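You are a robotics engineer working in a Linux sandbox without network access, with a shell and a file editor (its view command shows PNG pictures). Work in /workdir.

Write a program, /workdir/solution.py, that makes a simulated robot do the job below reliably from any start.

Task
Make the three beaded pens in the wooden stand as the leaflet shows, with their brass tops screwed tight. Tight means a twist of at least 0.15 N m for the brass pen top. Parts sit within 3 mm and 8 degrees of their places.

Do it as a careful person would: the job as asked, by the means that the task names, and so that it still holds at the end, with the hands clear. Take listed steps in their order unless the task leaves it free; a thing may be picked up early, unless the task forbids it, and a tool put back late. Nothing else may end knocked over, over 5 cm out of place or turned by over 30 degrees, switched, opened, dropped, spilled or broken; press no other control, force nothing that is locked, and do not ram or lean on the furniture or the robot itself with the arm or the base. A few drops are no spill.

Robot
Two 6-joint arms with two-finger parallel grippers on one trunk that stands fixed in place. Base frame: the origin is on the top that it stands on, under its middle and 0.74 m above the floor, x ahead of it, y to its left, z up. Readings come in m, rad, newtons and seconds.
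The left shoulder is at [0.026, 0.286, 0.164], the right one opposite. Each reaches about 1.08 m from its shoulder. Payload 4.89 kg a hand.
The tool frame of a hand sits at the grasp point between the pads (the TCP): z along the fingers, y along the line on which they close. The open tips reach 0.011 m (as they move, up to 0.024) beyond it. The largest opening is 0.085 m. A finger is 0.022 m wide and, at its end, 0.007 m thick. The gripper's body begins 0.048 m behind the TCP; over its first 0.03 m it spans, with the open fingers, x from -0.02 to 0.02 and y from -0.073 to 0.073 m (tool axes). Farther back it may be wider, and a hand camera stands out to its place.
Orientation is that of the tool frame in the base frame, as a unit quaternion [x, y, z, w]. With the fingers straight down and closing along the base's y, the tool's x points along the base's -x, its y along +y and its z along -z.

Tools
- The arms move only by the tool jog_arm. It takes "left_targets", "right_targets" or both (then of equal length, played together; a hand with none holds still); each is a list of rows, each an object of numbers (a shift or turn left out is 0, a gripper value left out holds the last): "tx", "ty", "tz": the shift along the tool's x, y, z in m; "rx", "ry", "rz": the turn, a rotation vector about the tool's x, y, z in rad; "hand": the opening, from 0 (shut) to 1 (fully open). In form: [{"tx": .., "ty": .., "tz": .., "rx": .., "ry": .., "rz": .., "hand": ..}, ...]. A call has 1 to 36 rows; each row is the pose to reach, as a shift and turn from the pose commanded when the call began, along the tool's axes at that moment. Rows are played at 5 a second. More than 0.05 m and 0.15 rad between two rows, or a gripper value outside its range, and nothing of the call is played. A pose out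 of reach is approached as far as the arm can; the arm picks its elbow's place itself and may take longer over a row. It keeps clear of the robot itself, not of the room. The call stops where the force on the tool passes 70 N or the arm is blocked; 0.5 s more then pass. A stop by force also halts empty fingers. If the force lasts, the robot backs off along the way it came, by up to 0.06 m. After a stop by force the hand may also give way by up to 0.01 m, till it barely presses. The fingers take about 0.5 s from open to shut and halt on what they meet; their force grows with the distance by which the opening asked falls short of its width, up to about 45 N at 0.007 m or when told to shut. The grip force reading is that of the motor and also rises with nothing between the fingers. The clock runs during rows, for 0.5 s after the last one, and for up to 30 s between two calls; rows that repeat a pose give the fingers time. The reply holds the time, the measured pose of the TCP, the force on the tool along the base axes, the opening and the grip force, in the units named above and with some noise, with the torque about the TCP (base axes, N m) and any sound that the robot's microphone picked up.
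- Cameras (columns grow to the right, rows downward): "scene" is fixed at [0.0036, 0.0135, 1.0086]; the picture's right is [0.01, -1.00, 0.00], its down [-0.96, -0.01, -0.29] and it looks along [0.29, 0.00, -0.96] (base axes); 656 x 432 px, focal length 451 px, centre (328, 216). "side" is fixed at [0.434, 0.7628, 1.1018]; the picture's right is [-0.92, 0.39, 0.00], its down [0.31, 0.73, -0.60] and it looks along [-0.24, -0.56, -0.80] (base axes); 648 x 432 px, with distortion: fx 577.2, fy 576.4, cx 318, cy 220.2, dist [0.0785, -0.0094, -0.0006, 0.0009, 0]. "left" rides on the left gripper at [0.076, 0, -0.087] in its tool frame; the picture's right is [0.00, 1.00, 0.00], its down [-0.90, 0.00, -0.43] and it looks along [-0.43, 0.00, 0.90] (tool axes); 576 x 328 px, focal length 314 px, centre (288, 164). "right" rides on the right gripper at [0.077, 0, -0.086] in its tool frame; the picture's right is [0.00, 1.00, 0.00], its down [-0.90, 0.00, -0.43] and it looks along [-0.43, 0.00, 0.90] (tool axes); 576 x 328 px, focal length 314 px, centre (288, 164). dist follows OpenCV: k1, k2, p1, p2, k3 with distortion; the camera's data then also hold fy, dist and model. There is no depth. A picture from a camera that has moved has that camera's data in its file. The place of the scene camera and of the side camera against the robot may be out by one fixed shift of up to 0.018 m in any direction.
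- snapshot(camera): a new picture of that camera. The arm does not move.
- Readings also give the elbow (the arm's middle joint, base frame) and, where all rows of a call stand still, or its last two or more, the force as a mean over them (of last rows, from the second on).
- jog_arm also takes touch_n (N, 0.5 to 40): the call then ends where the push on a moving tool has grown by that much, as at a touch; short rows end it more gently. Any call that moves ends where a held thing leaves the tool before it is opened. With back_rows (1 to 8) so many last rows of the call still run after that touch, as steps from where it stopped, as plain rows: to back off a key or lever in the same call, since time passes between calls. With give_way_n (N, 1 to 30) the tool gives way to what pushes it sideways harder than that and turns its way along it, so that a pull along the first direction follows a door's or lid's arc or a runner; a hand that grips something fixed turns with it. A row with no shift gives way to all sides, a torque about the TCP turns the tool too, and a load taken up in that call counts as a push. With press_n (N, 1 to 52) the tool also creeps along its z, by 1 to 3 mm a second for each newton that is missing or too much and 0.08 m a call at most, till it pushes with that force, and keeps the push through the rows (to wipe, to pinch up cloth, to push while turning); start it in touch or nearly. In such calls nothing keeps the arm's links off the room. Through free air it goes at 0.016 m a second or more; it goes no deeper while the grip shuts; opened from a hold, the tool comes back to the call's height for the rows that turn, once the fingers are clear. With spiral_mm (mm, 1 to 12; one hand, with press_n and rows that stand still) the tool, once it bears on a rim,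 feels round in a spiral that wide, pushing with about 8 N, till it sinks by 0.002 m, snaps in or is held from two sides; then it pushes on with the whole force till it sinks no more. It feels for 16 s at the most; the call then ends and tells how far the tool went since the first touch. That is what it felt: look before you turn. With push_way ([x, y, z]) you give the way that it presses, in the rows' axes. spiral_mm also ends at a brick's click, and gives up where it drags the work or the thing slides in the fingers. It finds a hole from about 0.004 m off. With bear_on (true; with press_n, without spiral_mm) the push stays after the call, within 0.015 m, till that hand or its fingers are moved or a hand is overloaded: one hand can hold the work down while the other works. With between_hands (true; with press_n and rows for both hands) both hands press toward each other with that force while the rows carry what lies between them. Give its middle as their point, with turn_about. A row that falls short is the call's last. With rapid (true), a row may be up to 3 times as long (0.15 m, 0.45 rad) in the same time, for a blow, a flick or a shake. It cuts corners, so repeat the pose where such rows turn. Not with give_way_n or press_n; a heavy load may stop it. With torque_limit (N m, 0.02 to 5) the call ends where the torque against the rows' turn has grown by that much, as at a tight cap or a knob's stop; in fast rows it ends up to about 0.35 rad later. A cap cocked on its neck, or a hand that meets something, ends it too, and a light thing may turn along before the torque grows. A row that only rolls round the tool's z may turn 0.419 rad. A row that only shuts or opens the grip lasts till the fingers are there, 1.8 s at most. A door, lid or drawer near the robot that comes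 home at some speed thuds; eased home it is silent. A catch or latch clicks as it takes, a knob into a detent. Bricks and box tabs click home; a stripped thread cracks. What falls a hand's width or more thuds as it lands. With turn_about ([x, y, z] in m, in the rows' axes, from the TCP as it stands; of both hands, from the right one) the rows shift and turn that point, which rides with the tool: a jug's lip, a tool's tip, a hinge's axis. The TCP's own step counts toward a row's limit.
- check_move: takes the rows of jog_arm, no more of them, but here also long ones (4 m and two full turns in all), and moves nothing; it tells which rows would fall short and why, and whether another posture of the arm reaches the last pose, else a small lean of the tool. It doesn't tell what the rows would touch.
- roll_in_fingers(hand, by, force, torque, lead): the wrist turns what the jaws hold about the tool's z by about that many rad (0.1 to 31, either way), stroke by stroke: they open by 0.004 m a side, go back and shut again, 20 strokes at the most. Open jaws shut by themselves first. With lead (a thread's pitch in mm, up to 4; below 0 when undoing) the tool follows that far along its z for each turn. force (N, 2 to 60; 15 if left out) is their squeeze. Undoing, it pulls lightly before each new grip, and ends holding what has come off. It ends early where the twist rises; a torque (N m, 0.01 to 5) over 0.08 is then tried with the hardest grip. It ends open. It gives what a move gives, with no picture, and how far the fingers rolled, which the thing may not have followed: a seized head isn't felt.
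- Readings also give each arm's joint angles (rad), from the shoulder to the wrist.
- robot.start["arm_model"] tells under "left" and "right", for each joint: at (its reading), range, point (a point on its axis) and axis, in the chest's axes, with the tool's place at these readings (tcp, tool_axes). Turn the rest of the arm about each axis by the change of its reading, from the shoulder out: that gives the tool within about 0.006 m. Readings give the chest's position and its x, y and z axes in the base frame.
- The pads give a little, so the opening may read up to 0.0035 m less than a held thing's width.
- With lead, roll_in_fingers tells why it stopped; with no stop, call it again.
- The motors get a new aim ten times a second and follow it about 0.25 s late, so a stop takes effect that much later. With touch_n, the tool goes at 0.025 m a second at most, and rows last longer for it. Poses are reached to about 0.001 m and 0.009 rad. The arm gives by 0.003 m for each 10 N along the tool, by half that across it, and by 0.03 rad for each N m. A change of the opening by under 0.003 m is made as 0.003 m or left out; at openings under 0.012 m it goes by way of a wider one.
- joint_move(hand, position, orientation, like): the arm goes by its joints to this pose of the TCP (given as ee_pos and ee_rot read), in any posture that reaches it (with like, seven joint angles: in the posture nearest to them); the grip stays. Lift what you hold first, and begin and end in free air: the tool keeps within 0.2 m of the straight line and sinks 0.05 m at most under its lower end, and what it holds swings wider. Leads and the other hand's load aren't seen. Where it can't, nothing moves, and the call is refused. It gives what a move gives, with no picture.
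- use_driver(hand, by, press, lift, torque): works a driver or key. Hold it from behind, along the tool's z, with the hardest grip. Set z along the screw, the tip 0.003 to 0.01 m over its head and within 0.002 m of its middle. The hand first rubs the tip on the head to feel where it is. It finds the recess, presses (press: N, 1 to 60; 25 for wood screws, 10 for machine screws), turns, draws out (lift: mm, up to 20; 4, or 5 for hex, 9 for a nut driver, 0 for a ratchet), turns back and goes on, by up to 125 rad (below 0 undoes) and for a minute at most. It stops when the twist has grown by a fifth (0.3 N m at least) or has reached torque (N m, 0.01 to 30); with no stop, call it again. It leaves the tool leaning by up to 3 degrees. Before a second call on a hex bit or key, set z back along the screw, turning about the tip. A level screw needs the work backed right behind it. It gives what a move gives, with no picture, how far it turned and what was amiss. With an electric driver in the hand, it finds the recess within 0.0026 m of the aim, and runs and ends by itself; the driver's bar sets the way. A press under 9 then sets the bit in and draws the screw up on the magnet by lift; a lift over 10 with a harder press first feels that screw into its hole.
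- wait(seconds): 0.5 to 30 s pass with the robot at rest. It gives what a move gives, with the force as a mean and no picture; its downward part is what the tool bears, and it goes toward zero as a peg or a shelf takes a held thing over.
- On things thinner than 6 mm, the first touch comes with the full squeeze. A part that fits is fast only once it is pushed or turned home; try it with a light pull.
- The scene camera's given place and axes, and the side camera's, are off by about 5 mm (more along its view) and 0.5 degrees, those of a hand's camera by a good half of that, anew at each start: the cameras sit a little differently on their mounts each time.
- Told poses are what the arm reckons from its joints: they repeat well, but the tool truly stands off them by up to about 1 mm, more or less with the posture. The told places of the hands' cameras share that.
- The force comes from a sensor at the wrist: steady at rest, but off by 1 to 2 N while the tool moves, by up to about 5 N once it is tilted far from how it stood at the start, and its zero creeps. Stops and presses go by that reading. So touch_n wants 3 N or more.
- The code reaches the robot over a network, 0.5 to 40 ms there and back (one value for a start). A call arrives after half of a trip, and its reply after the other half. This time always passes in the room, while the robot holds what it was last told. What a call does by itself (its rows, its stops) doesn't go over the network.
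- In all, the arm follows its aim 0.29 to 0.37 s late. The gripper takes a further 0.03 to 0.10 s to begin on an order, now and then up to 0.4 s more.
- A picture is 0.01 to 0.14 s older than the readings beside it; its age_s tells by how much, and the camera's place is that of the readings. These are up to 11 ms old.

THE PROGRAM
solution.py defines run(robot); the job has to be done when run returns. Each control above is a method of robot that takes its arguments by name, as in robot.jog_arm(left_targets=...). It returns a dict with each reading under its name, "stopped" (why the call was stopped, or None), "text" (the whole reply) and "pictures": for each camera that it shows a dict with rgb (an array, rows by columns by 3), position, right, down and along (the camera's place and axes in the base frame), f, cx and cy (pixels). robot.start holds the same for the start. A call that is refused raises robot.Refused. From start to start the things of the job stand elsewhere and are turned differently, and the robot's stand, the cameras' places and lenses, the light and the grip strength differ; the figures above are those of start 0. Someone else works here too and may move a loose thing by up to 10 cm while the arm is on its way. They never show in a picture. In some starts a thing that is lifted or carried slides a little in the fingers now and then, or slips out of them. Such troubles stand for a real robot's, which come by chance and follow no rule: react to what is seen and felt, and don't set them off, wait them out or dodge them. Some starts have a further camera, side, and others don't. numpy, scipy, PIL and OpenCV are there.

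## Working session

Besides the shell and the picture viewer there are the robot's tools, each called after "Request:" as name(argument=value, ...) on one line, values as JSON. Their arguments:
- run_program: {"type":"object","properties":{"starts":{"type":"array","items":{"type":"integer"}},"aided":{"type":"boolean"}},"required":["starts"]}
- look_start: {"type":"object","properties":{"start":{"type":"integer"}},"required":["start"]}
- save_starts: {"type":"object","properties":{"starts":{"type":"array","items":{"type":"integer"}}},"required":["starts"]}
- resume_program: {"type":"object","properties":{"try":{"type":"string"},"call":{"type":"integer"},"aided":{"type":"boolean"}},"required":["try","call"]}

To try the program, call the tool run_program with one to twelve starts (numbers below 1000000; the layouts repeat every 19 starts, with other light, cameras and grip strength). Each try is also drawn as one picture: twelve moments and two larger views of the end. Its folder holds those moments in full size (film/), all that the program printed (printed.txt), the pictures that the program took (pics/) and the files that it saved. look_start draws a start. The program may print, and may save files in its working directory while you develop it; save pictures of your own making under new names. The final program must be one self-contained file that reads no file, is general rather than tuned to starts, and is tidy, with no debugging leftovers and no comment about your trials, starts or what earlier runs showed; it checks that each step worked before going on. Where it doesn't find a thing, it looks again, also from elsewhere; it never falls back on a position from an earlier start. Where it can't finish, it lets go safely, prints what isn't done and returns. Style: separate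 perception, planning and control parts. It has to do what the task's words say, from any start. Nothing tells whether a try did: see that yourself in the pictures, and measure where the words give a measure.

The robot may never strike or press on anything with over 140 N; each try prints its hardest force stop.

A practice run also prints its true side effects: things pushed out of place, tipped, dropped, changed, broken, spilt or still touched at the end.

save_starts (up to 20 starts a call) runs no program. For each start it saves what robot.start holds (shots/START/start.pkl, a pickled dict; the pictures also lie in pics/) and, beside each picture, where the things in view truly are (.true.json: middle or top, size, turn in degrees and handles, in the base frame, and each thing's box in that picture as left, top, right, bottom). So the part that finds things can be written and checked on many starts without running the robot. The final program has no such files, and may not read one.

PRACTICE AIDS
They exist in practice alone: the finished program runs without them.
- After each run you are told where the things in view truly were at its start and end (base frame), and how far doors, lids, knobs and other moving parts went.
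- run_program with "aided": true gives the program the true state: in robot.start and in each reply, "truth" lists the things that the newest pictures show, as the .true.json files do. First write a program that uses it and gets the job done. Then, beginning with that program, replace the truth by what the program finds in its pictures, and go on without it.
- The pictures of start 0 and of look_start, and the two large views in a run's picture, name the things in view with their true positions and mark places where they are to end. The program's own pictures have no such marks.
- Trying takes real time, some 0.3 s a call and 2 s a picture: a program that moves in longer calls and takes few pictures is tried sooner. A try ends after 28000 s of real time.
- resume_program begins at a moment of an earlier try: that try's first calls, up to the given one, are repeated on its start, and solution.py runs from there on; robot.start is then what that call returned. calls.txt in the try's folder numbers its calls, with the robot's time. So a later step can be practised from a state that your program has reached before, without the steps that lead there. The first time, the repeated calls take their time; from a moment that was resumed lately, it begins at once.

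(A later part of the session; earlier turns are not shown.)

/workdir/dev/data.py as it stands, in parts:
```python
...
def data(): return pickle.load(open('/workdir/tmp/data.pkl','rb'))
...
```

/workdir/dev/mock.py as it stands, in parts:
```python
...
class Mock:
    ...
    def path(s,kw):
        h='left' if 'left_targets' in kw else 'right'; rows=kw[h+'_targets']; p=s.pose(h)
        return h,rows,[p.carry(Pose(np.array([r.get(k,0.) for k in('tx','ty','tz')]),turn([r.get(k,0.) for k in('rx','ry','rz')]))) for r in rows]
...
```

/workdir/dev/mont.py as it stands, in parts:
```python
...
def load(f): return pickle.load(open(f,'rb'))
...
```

```bash
cd /workdir; cat dev/sub.py; grep -n "def hand_balls" -B22 -A28 src/p_arm.py; cat src/g_scene.py
```

```text
def sub(f,a,b,n=1):
    f='/workdir/src/'+f if '/' not in f else f
    s=open(f).read(); assert s.count(a)>=1,(f,a); open(f,'w').write(s.replace(a,b) if n==0 else s.replace(a,b,n))
def cut(f,a,b,new):
    """replace from marker a up to (not including) marker b"""
    f='/workdir/src/'+f if '/' not in f else f
    s=open(f).read(); i=s.index(a); j=s.index(b,i+1) if b else len(s); open(f,'w').write(s[:i]+new+s[j:])
4-
5-MAX_OPENING = 0.0853
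6-PAD_HALF_WIDTH = 0.011
7-CAMERA_PLACE = np.array([0.076, 0.0, -0.087])
8-
9-
10-def tip_reach(opening):
11-    """How far the finger tips stand beyond the TCP; they swing forward as they shut."""
12-    swing = 0.037 - (MAX_OPENING - opening) / 2
13-    return np.sqrt(0.0575 ** 2 - swing ** 2) - 0.033
14-
15-
16-def tip_corners(opening):
17-    """The two corners of the finger tips, as seen along the line on which they close."""
18-    return np.array([[x, 0, tip_reach(opening)] for x in (-PAD_HALF_WIDTH, PAD_HALF_WIDTH)])
19-
20-
21-def ball_row(a, b, radius, count):
22-    """Balls (x, y, z, radius) spread evenly from a to b."""
23-    return np.column_stack([np.linspace(a, b, count), np.full(count, radius)])
24-
25-
26:def hand_balls(opening):
27-    """Balls that cover the gripper and its camera, in the tool frame."""
28-    gap, tip = opening / 2, tip_reach(opening)
29-    knuckle = np.array([0.056 + 0.14 * gap, -0.058 - 0.6 * gap])
30-    heel = np.array([gap + 0.022, tip - 0.044])
31-    finger = []
32-    for z in (0.0035, 0.009, 0.016, 0.024, 0.032):
33-        finger.append(ball_row([-0.008, gap + 0.0035, tip - z], [0.008, gap + 0.0035, tip - z], 0.004, 4))
34-    for z in (0.011, 0.019, 0.028):
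35-        finger.append(ball_row([-0.006, gap + 0.008, tip - z], [0.006, gap + 0.008, tip - z], 0.006, 2))
36-    for x in (-0.009, 0.009):
37-        finger.append(ball_row([x, *heel], [x, *knuckle], 0.011, 5))
38-        finger.append(ball_row([x, gap + 0.012, tip - 0.043], [x, 0.020, -0.062], 0.011, 3))
39-    finger = np.vstack(finger)
40-    return np.vstack([
41-        finger, finger * [1, -1, 1, 1],
42-        ball_row([0, -0.026, -0.076], [0, 0.026, -0.076], 0.024, 3),
43-        ball_row([0, 0, -0.115], [0, 0, -0.295], 0.044, 7),
44-        ball_row([-0.040, 0, -0.092], [-0.040, 0, -0.102], 0.026, 2),
45-        ball_row([0.046, 0, -0.114], [0.062, 0, -0.106], 0.010, 2),
46-        [[0.082, 0, -0.095, 0.024]]])
47-
48-
49-def carried(balls, poses):
50-    """Tool-frame balls at each of the poses."""
51-    P, R = np.array([q.p for q in poses]), np.array([q.R for q in poses])
52-    centres = P[:, None] + balls[:, :3] @ R.transpose(0, 2, 1)
53-    return np.concatenate([centres, np.broadcast_to(balls[:, 3:], centres.shape[:2] + (1,))], 2)
54-
# =============================================================================
# Perception: what is known of the table
# =============================================================================

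@dataclass(eq=False)
class Thing:
    kind: Kind
    pose: Pose

    @property
    def tilt(self):
        return angle_between(self.pose.R[:, 2], UP)

    @property
    def upright(self):
        return self.tilt < 0.42


@dataclass(eq=False)
class Load(Thing):
    """A thing in a hand, posed in the tool frame, and the error in placing it by its size in the picture."""
    size_error: np.ndarray = field(default_factory=lambda: np.zeros(3))

    def body(self, hand):
        """Points round the thing in the base frame, with the hand at a pose."""
        return hand.carry(self.pose).to_base(1.05 * self.kind.shape.points)


@dataclass(eq=False)
class Board:
    pose: Pose
    pegs: np.ndarray
    holders: np.ndarray


class Scene:
    """Where things were last seen.

    loose lists the parts that seem to lie about, the likelier first; stacks lists, for each
    socket, the kinds of its pen and of what is on that.
    """

    def __init__(self):
        self.leaflet = self.stand = None
        self.boards, self.loose = [], []
        self.stacks = [[] for _ in RECIPE]

    def socket(self, index):
        return self.stand.to_base(SOCKETS[index])

    def above(self, index, height):
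        """The place at a height over the table, straight above a socket."""
        return self.socket(index) * [1, 1, 0] + height * UP

    def wanted(self):
        """The kinds of the parts that are not in the stand yet, one entry a part."""
        return [kind for parts, stack in zip(RECIPE, self.stacks) for kind in parts[len(stack):]]

    def on_table(self, place):
        return place[0] > self.leaflet.p[0] + WALL_BEHIND_LEAFLET - TABLE_SIZE[0]

    def on_peg(self, place):
        pegs = np.vstack([board.pose.to_base(board.pegs) for board in self.boards])
        return np.linalg.norm((pegs - place)[:, :2], axis=1).min() < 0.008

    def board_near(self, place):
        return min(self.boards, key=lambda board: length(board.pose.p - place))

    def floor(self, points):
        """The height of the table or board under points."""
        height = np.zeros(np.shape(points)[:-1])
        for board in self.boards:
            over = (np.abs(board.pose.to_local(points)[..., :2]) < BOARD_HALF[:2] + 0.001).all(-1)
            height = np.where(over, 2 * BOARD_HALF[2], height)
        return height

    def brasswork(self):
        """The stand's rings and plate, each with a margin."""
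        rings = [socket + circle(RING_RADIUS + 0.002, 0, 12) for socket in SOCKETS]
        return [self.stand.to_base(body) for body in (*rings, PLATE + corners(PLATE_HALF + 0.002))]

    def mask(self, view):
        """Hide from a view what could be taken for a loose part."""
        view.hide(leaflet_body(self.leaflet))
        if self.stand is None:
            return
        view.hide(self.stand.to_base(corners(STAND_HALF + 0.001) + STAND_HALF[2] * UP))
        for index, stack in enumerate(self.stacks):
            if stack:
                view.hide(self.socket(index) + np.vstack([circle(0.008, 0, 8), circle(0.016, 0.12, 8)]))

    def spot(self, views, kind):
        """Likely poses of a loose part of a kind in masked views, as (score, pose)."""
        if kind.shape is not BARREL:
            return spot_parts(views, kind, self.floor(GRID))
        standing = in_holders(spot_standing_pens(views, kind), self.boards[0].pose)
        return likeliest_first(standing + [(0.5 * score, pose) for score, pose in spot_lying_pens(views, kind)])

    def respot(self, view, thing):
        """Correct the supposed place of a bead or top from a masked close view."""
        if thing.kind.shape is not BARREL:
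            near = (pose for _, pose in self.spot([view], thing.kind) if length(pose.p - thing.pose.p) < 0.015)
            thing.pose = next(near, thing.pose)

    def take_in(self, views):
        """Renew everything from views over the whole table."""
        self.leaflet = self.leaflet or find_leaflet(views)
        if self.leaflet is None:
            raise Trouble("the leaflet was not found")
        for view in views:
            view.hide(leaflet_body(self.leaflet))
        self.stand = find_stand(views, self.stand) or self.stand
        if self.stand is None:
            raise Trouble("the stand was not found")
        for view in views:
            self.mask(view)
        self._take_in_boards(views)
        wanted = self.wanted()
        self.loose = []
        for kind in dict.fromkeys(wanted):
            leads = [(score, pose) for score, pose in self.spot(views, kind) if self.on_table(pose.p)]
            least = 0.6 * min((score for score, _ in leads[:wanted.count(kind)]), default=0)
            self.loose += [Thing(kind, pose) for score, pose in leads if score > least]

    def _take_in_boards(self, views):
        found = find_boards(views)
        if self.boards:
            for pose in found:
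                board = self.board_near(pose.p)
                if length(board.pose.p - pose.p) < 0.15:
                    board.pose = nearer_way(pose, board.pose)
            return
        if len(found) < 2:
            raise Trouble("the boards were not found")
        pens = [lead for kind, *_ in RECIPE for lead in spot_standing_pens(views, kind)]
        pen_board = max((way for pose in found for way in either_way(pose)),
                        key=lambda way: sum(score for score, _ in in_holders(pens, way)))
        bead_board = max(found, key=lambda pose: length(pose.p - pen_board.p))
        self.boards = [Board(pen_board, TOP_PEGS, PEN_HOLDERS), Board(bead_board, BEAD_PEGS, np.empty((0, 3)))]

    def confirm_stand(self, views):
        """Renew the stand's pose from close views."""
        fit = fit_stand(views, self.stand)
        if fit.support < 0.3:
            raise Trouble("the stand is no longer where it was")
        self.stand = fit.pose

    def forget(self, doubted):
        self.loose = [thing for thing in self.loose if not doubted(thing)]

    def refine_around(self, views, thing):
        """Renew the boards and parts next to a thing from close views of it."""
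        only_one = self.wanted().count(thing.kind) == 1
        self.forget(lambda lead: lead is not thing and (only_one and lead.kind == thing.kind
                                                        or length((lead.pose.p - thing.pose.p)[:2]) < 0.013))
        for board in self.boards:
            if length(board.pose.p - thing.pose.p) < 0.17:
                fit = fit_board(views, board.pose)
                if fit.support > 0.5 and fit.hits > 40:
                    board.pose = fit.pose
        for near in self.loose:
            if near is not thing and near.kind.shape is not BARREL and length(near.pose.p - thing.pose.p) < 0.05:
                fit = study_part(views, near.kind, near.pose.p)
                if fit.support > 0.6 and fit.hits > 25:
                    near.pose = fit.pose

    def settle(self, thing):
        """Set a thing on the surface that must bear it, which is surer than its seen height."""
        if thing.kind.shape is not BARREL:
            self._settle_part(thing)
        elif not thing.upright:
            ends = thing.pose.to_base(np.outer(PEN_PAINT, UP))
            lowest = self.floor(ends) + BARREL.radius
            ends[:, 2] = np.where(ends[:, 2] < lowest + 0.004, lowest, ends[:, 2])
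            axis = unit(ends[1] - ends[0])
            thing.pose = Pose(ends[0] - PEN_PAINT[0] * axis, leaning(axis))

    def _settle_part(self, thing):
        shape, (p, R) = thing.kind.shape, thing.pose
        if thing.tilt < 0.06:
            R = turn_z(bearing(R[:, 0]))
        grounds = [COLLAR_HEIGHT if self.on_peg(p) else float(self.floor(p))]
        if thing.tilt >= 0.06:
            grounds += [0.0, float(self.floor(p))]
        sink = min((p[2] - shape.reach(R, -UP) - ground for ground in grounds), key=lambda gap: abs(gap - 0.0007))
        thing.pose = Pose(p - sink * UP * (abs(sink) < 0.004), R)
```

```bash
cd /workdir; ls dev/e19.py 2>&1; grep -n "class Load" -B2 -A3 src/g_scene.py; grep -n "def as_gripped" -A22 src/f_close.py; grep -n "def study_held" -A32 src/f_close.py; grep -n "def shift_of" -A22 src/f_close.py; grep -n "def study_part" -B22 -A30 src/f_close.py
```

```text
ls: cannot access 'dev/e19.py': No such file or directory
18-
19-@dataclass(eq=False)
20:class Load(Thing):
21-    """A thing in a hand, posed in the tool frame, and the error in placing it by its size in the picture."""
22-    size_error: np.ndarray = field(default_factory=lambda: np.zeros(3))
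23-
181:def as_gripped(view, thing):
182-    """A thing as the fingers hold it that have just shut on it: midway, and straight if it has straight sides."""
183-    p, R = view.hand.inverse().carry(thing.pose)
184-    if thing.kind.shape not in (ROUND, DISC):
185-        R = leaning(R[:, 2] * [1, 0, 1], R[:, 2]) @ R
186-    held = Load(thing.kind, Pose(p * [1, 0, 1], R))
187-    if thing.kind.shape is not BARREL:
188-        steady, by_size = (fit_held_part([view], held, shifts) for shifts in (STEADY_SHIFTS, SLIDING_SHIFTS))
189-        if steady.support > 0.5 and length(steady.pose.p - held.pose.p) < 0.002:
190-            held.pose, held.size_error = steady.pose, by_size.pose.p - steady.pose.p
191-    return held
192-
193-
194-def study_held(view, held):
195-    """The fit, in the tool frame, of a part between the fingers. If it has slid, its size tells how far off it is."""
196-    if held.kind.shape is BARREL:
197-        return fit_held_pen(view, held)
198-    fit = fit_held_part([view], held, STEADY_SHIFTS)
199-    if length(fit.pose.p - held.pose.p) < 0.0008:
200-        return fit
201-    fit = fit_held_part([view], held, SLIDING_SHIFTS)
202-    return fit._replace(pose=fit.pose.moved(-held.size_error))
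203-
194:def study_held(view, held):
195-    """The fit, in the tool frame, of a part between the fingers. If it has slid, its size tells how far off it is."""
196-    if held.kind.shape is BARREL:
197-        return fit_held_pen(view, held)
198-    fit = fit_held_part([view], held, STEADY_SHIFTS)
199-    if length(fit.pose.p - held.pose.p) < 0.0008:
200-        return fit
201-    fit = fit_held_part([view], held, SLIDING_SHIFTS)
202-    return fit._replace(pose=fit.pose.moved(-held.size_error))
203-
204-
205-def study_stacked(views, kind, place, depth_doubt=0.0005):
206-    """The fit of a bead or top that sits on a rod near a place."""
207-    ways = freedom([0.003, 0.003, depth_doubt], [0, 0, 0.3 * (kind.shape is FACETED)])
208-    traces = part_traces(views, kind, mouths=False)
209-    return max((fit_outlines(traces, Pose(place, spin), ways, (10, 5, 3, 2)) for spin in spins_of(kind.shape)),
210-               key=merit_of)
211-
212-
213-def stack_height(beads):
214-    """The top of some beads on a pen, above the middle of its barrel."""
215-    return PEN_SHOULDER + sum(2 * kind.shape.half for kind in beads)
216-
217-
218-def study_seated(views, socket, kind, bare):
219-    """The fit of the barrel of a pen in the stand, where it may lean."""
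220-    return fit_barrel(views, kind, upright_at([*socket[:2], SEATED_PEN_HEIGHT]),
221-                      BARE_STRETCH if bare else (-0.005, 0.014),
222-                      np.vstack([PEN_LEANS, freedom([0.0006, 0.0006, 0])]), (6, 3, 2))
223-
224-
225-def lean_toward(socket, point):
226-    """The attitude of a pen in a socket whose axis passes through a point."""
141:def shift_of(view, thing):
142-    """How far a thing stands from where it was seen before; None if it is gone."""
143-    kind, pose = thing.kind, thing.pose
144-    if kind.shape is BARREL and thing.upright:
145-        ways = freedom([0, 0.002, 0], axes=view.hand.R)
146-        fit = max(fit_rod([view], pose, BARE_ROD, ways, (8, 4, 2)),
147-                  fit_barrel([view], kind, pose, BARE_STRETCH, ways, (8, 4, 2)), key=support_of)
148-    else:
149-        traces = (paint_traces if kind.shape is BARREL else part_traces)([view], kind)
150-        fit = fit_outlines(traces, pose, freedom([0.002, 0.002, 0]), (8, 4, 2, 2))
151-    return fit.pose.p - pose.p if fit.support > 0.4 else None
152-
153-
154-def spins_of(shape):
155-    return [turn_z(spin) for spin in ((0, 0.35, 0.7) if shape is FACETED else (0,))]
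156-
157-
158-def fit_held_part(views, held, shifts):
159-    """Fit a bead or top between the fingers, which may be off by shifts along the tool's axes.
160-
161-    The outline of a top tells too little of its tilt, so that is kept as it was gripped.
162-    """
163-    views, shape = [view.in_hand() for view in views], held.kind.shape
25-                found.append(Trace(view, *silhouette(view, pose, rim, 1.5), view.holes))
26-        return found
27-
28-    return traces
29-
30-
31-def mouth_seen(views, shape, pose):
32-    """Whether a view shows a dark hole where a mouth of the part should be."""
33-    return any(sample(view.holes, view.project(pose.to_base(circle(0.0015, end * shape.half)))).mean() > 0.3
34-               for view in views for end in facing_ends(view, shape, pose))
35-
36-
37-def resting_attitudes(shape):
38-    """The ways in which a part may rest, to start a fit from."""
39-    ways = spins_of(shape)
40-    if len(shape.open_ends) == 1:
41-        ways.append(turn([np.pi, 0, 0]))
42-    for tilt in shape.lies_at:
43-        ways += [turn_z(yaw) @ turn([tilt, 0, 0]) for yaw in np.arange(12) * np.pi / 6]
44-    return ways
45-
46-
47:def study_part(views, kind, place):
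48-    """The best fit of a bead or top that lies near a place, in whatever attitude."""
49-    loose = freedom([0.005, 0.005, 0.003 if len(views) > 1 else 0.001])
50-    middle = fit_outlines(part_traces(views, kind, mouths=False), upright_at(place), loose, (14, 8, 4)).pose.p
51-    traces = part_traces(views, kind)
52-    ways = freedom([0.002, 0.002, 0.002 if len(views) > 1 else 0.001], [0.15, 0.15, 0.2])
53-    fits = [fit_outlines(traces, Pose(middle, R), ways, (5, 3, 2)) for R in resting_attitudes(kind.shape)]
54-    best = fit_outlines(traces, max(fits, key=merit_of).pose, ways, (3, 2, 2))
55-    if best.pose.R[2, 2] < 0 and len(kind.shape.open_ends) == 2:
56-        return best._replace(pose=Pose(best.pose.p, best.pose.R @ turn([np.pi, 0, 0])))
57-    return best
58-
59-
60-def side_trace(view, pose, radius, low, high, inside):
61-    """The two long edges of a cylinder on the axis of pose, between two heights on that axis."""
62-    across = unit(np.cross(UP, pose.to_local(view.camera.p)))
63-    ends = view.project(pose.to_base([low * UP, high * UP, low * UP + radius * across]))
64-    normal = unit(ends[1] - ends[0])[::-1] * [1, -1]
65-    normal *= np.sign(normal @ (ends[2] - ends[0]))
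66-    axis = np.outer(np.linspace(low, high, int(np.clip(length(ends[1] - ends[0]) / 2.5, 4, 24))), UP)
67-    return Trace(view, np.vstack([axis + radius * across, axis - radius * across]),
68-                 np.repeat([normal, -normal], len(axis), 0), inside)
69-
70-
71-def end_trace(view, pose, inside):
72-    """The arcs, facing a view, in which the paint on a pen's barrel ends."""
73-    facing = bearing(pose.to_local(view.camera.p))
74-    arc = BARREL.radius * np.array([heading(facing + angle) for angle in np.linspace(-0.8, 0.8, 8)])
75-    low, high = view.project(pose.to_base(np.outer(PEN_PAINT, UP)))
76-    return Trace(view, np.vstack([arc + height * UP for height in PEN_PAINT]),
77-                 np.repeat([unit(low - high), unit(high - low)], len(arc), 0), inside)
```

```bash
cd /workdir; cp -r src tmp/src_030; sed -n 262,352p src/q_plan.py; grep -n "def study_loose" -A14 src/f_close.py; grep -n "class NoWay" -B4 -A3 src/*.py; sed -n 1,200p dev/mock.py | grep -n "stuck\|STUCK\|'-s'" 
```

```text
    R = leaning(axis) @ attitude(yaw) @ leaning(-UP, held.pose.R[:, 2])
    return Pose(place - R @ held.pose.p, R)


def placing_yaws(room, held, place, rise, near):
    """The yaws at which a held thing can be brought straight down to a place, the best first."""
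    poses = [aligned(held, place + height * UP, UP, yaw) for yaw in YAWS for height in np.linspace(0, rise, 4)]
    things, robot = (gap.reshape(-1, 4).min(1) for gap in room.gaps(poses))
    rolls = room.arm.joints([near, *poses[::4]])[:, 5]
    costs = np.exp(-things / 0.006) + 0.05 * np.abs(rolls[1:] - rolls[0]) + tightness(robot)
    return [YAWS[k] for k in np.argsort(costs) if things[k] > 0.003 and robot[k] > Room.ROBOT_MARGIN]


def set_down_poses(room, held, spot, foresight):
    """Tool poses that set a held part on a spot of the table, the roomiest first.

    With foresight, the hand must also have room to take the part again, slanting toward its foot.
    """
    shape, (pitch, _) = held.kind.shape, set_down_pitch(held)
    outline = np.vstack([tip_corners(shape.width), held.pose.to_base(shape.points)])
    height = -(outline @ attitude(0, pitch).T)[:, 2].min()
    poses = [Pose(spot - R @ held.pose.p, R).at_height(height) for R in (attitude(yaw, pitch) for yaw in YAWS)]
    passed = [pose.moved(rise * UP) for rise in (0.012, 0.05) for pose in poses]
    for part in (pose.carry(held.pose) for pose in poses) if foresight else ():
        grip = part.to_base(LYING_PEN_GRIP * UP * (shape is BARREL)) + 0.02 * UP
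        passed.append(tool_at(grip, attitude(bearing(part.R[:, 2]), -np.pi / 4), 0.0, 0.0, shape.width))
    things, robot = (gap.reshape(-1, len(YAWS)).min(0) for gap in room.gaps(passed))
    return [poses[k] for k in np.argsort(-np.minimum(robot, 0.05) - things)
            if things[k] > 0.008 and robot[k] > 2 * Room.ROBOT_MARGIN]


def free_spots(scene, near):
    """Open places on the table within easy reach; first come those that are roomy and near to a place."""
    spots = np.array(list(itertools.product(np.arange(0.22, 0.46, 0.02), np.arange(-0.42, 0.43, 0.02), [0])))
    room = obstacles_of(scene, ground=False).gaps(spots @ np.eye(3, 4) + [0, 0, 0.008, 0.04])
    return best_first((length(spot - near) - 5 * gap, spot) for spot, gap in zip(spots, room) if gap > 0)


class Teamwork(NamedTuple):
    """One hand's hold on a pen's barrel, and the yaws between which the other can turn its top."""
    holder: str
    hold: Pose
    yaws: tuple


HOLD_HEIGHT, HOLD_OPENING, HOLD_RUN_UP = 0.064, 0.028, 0.05
SCREW_OPENING = TOP.width + 0.009


def screw_pose(centre, axis, yaw):
    return tool_at(centre, leaning(axis) @ attitude(yaw), 0.0, 0.0065, TOP.width)


def turning_range(room, centre, axis):
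    """The widest run of yaws, high to low, through which a hand can turn a top."""
    yaws = np.arange(-2 * np.pi, 2 * np.pi, np.pi / 12)
    poses = [screw_pose(centre, axis, yaw) for yaw in yaws[:24]]
    things, robot = room.gaps(poses + [pose.moved(0.04 * UP) for pose in poses])
    free = np.tile(((things > 0.004) & (robot > Room.ROBOT_MARGIN)).reshape(2, -1).all(0), 2)
    roll = np.tile(room.arm.joints(poses)[:, 5], 2)
    best, first = (0.0, 0.0), 0
    for k in range(len(yaws)):
        if not free[k]:
            first = k + 1
        elif k and abs(roll[k] - roll[k - 1]) > 1:
            first = k
        elif k > first and yaws[k] - yaws[first] > best[0] - best[1]:
            best = (yaws[k], yaws[first])
    return best


def teamworks(arms, scene, index):
    """Ways to hold the pen in a socket and to turn its top, the best first."""
    obstacles = obstacles_of(scene, [index])
    barrel, top = scene.above(index, HOLD_HEIGHT), scene.above(index, ROD_END_HEIGHT + 0.005)
    rated = []
    for holder, pitch, yaw in itertools.product(HANDS, np.radians([55, 48, 62]), YAWS):
        turner = other(holder)
        hold = tool_at(barrel, attitude(yaw, pitch), 0.0, 0.0105, BARREL.width)
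        away = HandState(parks(arms[turner].side)[0], SCREW_OPENING)
        room = Room(arms, holder, HandState(hold, HOLD_OPENING), away, obstacles)
        gap = room.clearance(line(hold, hold.moved(-HOLD_RUN_UP * hold.R[:, 2]), 0.025))
        if gap < 0.002:
            continue
        high, low = turning_range(Room(arms, turner, away, HandState(hold, BARREL.width), obstacles), top, UP)
        if high - low > 1.2:
            cost = 4 / (high - low) + 2 * np.exp(-gap / 0.004) + 2 * abs(pitch - np.radians(55))
            rated.append((cost, Teamwork(holder, hold, (high, low))))
    return best_first(rated)


134:def study_loose(views, thing):
135-    """The best fit of a loose thing near its supposed pose."""
136-    if thing.kind.shape is not BARREL:
137-        return study_part(views, thing.kind, thing.pose.p)
138-    return (study_standing_pen if thing.upright else study_lying_pen)(views, thing.kind, thing.pose)
139-
140-
141-def shift_of(view, thing):
142-    """How far a thing stands from where it was seen before; None if it is gone."""
143-    kind, pose = thing.kind, thing.pose
144-    if kind.shape is BARREL and thing.upright:
145-        ways = freedom([0, 0.002, 0], axes=view.hand.R)
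146-        fit = max(fit_rod([view], pose, BARE_ROD, ways, (8, 4, 2)),
147-                  fit_barrel([view], kind, pose, BARE_STRETCH, ways, (8, 4, 2)), key=support_of)
148-    else:
src/a_head.py-30-class Trouble(Exception):
src/a_head.py-31-    """A step did not work out; the message says which."""
src/a_head.py-32-
src/a_head.py-33-
src/a_head.py:34:class NoWay(Trouble):
src/a_head.py-35-    """An arm cannot get to where it should go; it has not moved."""
src/a_head.py-36-
src/a_head.py-37-
6:STUCK=[k.name for p in RECIPE for k in p[1:]] if '-s' in sys.argv else []
27:            t=s.inhand[h]; s.r[h+'_contact_force']=[0,0,-1.0*bool(t and t.kind.name in STUCK and s.r[other(h)+'_opening']>.002)]
53:                        if T.kind.name in STUCK: M[0].notes.pop()
```

```bash
cd /workdir; cat > tmp/offs.py <<'EOF'
# true mouth offsets of parts on pegs, from run logs (study_part lines give est pose); here from data() truth + estimated boards
import sys; sys.path.insert(0,'dev')
exec(open('dev/lib.py').read())
import json,glob
for s in range(19):
    f=glob.glob('shots/%d/pics/*scene*.true.json'%s)
    t=json.load(open(f[0]))
    t=t['things'] if isinstance(t,dict) and 'things' in t else t
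    out=[(x['name'][:12],x['centre'][2],x.get('tilt')) for x in t if 0.0195<x['centre'][2]<0.03 and 'stand' not in x['name'] ]
    print(s,out)
EOF
python3 tmp/offs.py 2>&1 | cut -c1-260
```

```text
0 []
1 [('brass pen to', 0.021, 0)]
2 [('red round be', 0.021, 0), ('pink round b', 0.021, 0)]
3 [('red round be', 0.021, 0), ('pink round b', 0.021, 0)]
4 [('red round be', 0.021, 0), ('pink round b', 0.021, 0), ('brass pen to', 0.021, 0)]
5 [('brass pen to', 0.021, 0)]
6 [('red round be', 0.021, 5)]
7 [('pink round b', 0.021, 0), ('brass pen to', 0.021, 0)]
8 []
9 [('brass pen to', 0.021, 0)]
10 [('red round be', 0.021, 0)]
11 [('blue round b', 0.021, 5), ('brass pen to', 0.022, 0)]
12 [('pink round b', 0.021, 0)]
13 [('red round be', 0.021, 0)]
14 [('pink round b', 0.021, 0), ('brass pen to', 0.021, 0)]
15 [('pink round b', 0.021, 0)]
16 [('red round be', 0.021, 0)]
17 []
18 [('red round be', 0.021, 0), ('pink round b', 0.021, 0)]
```

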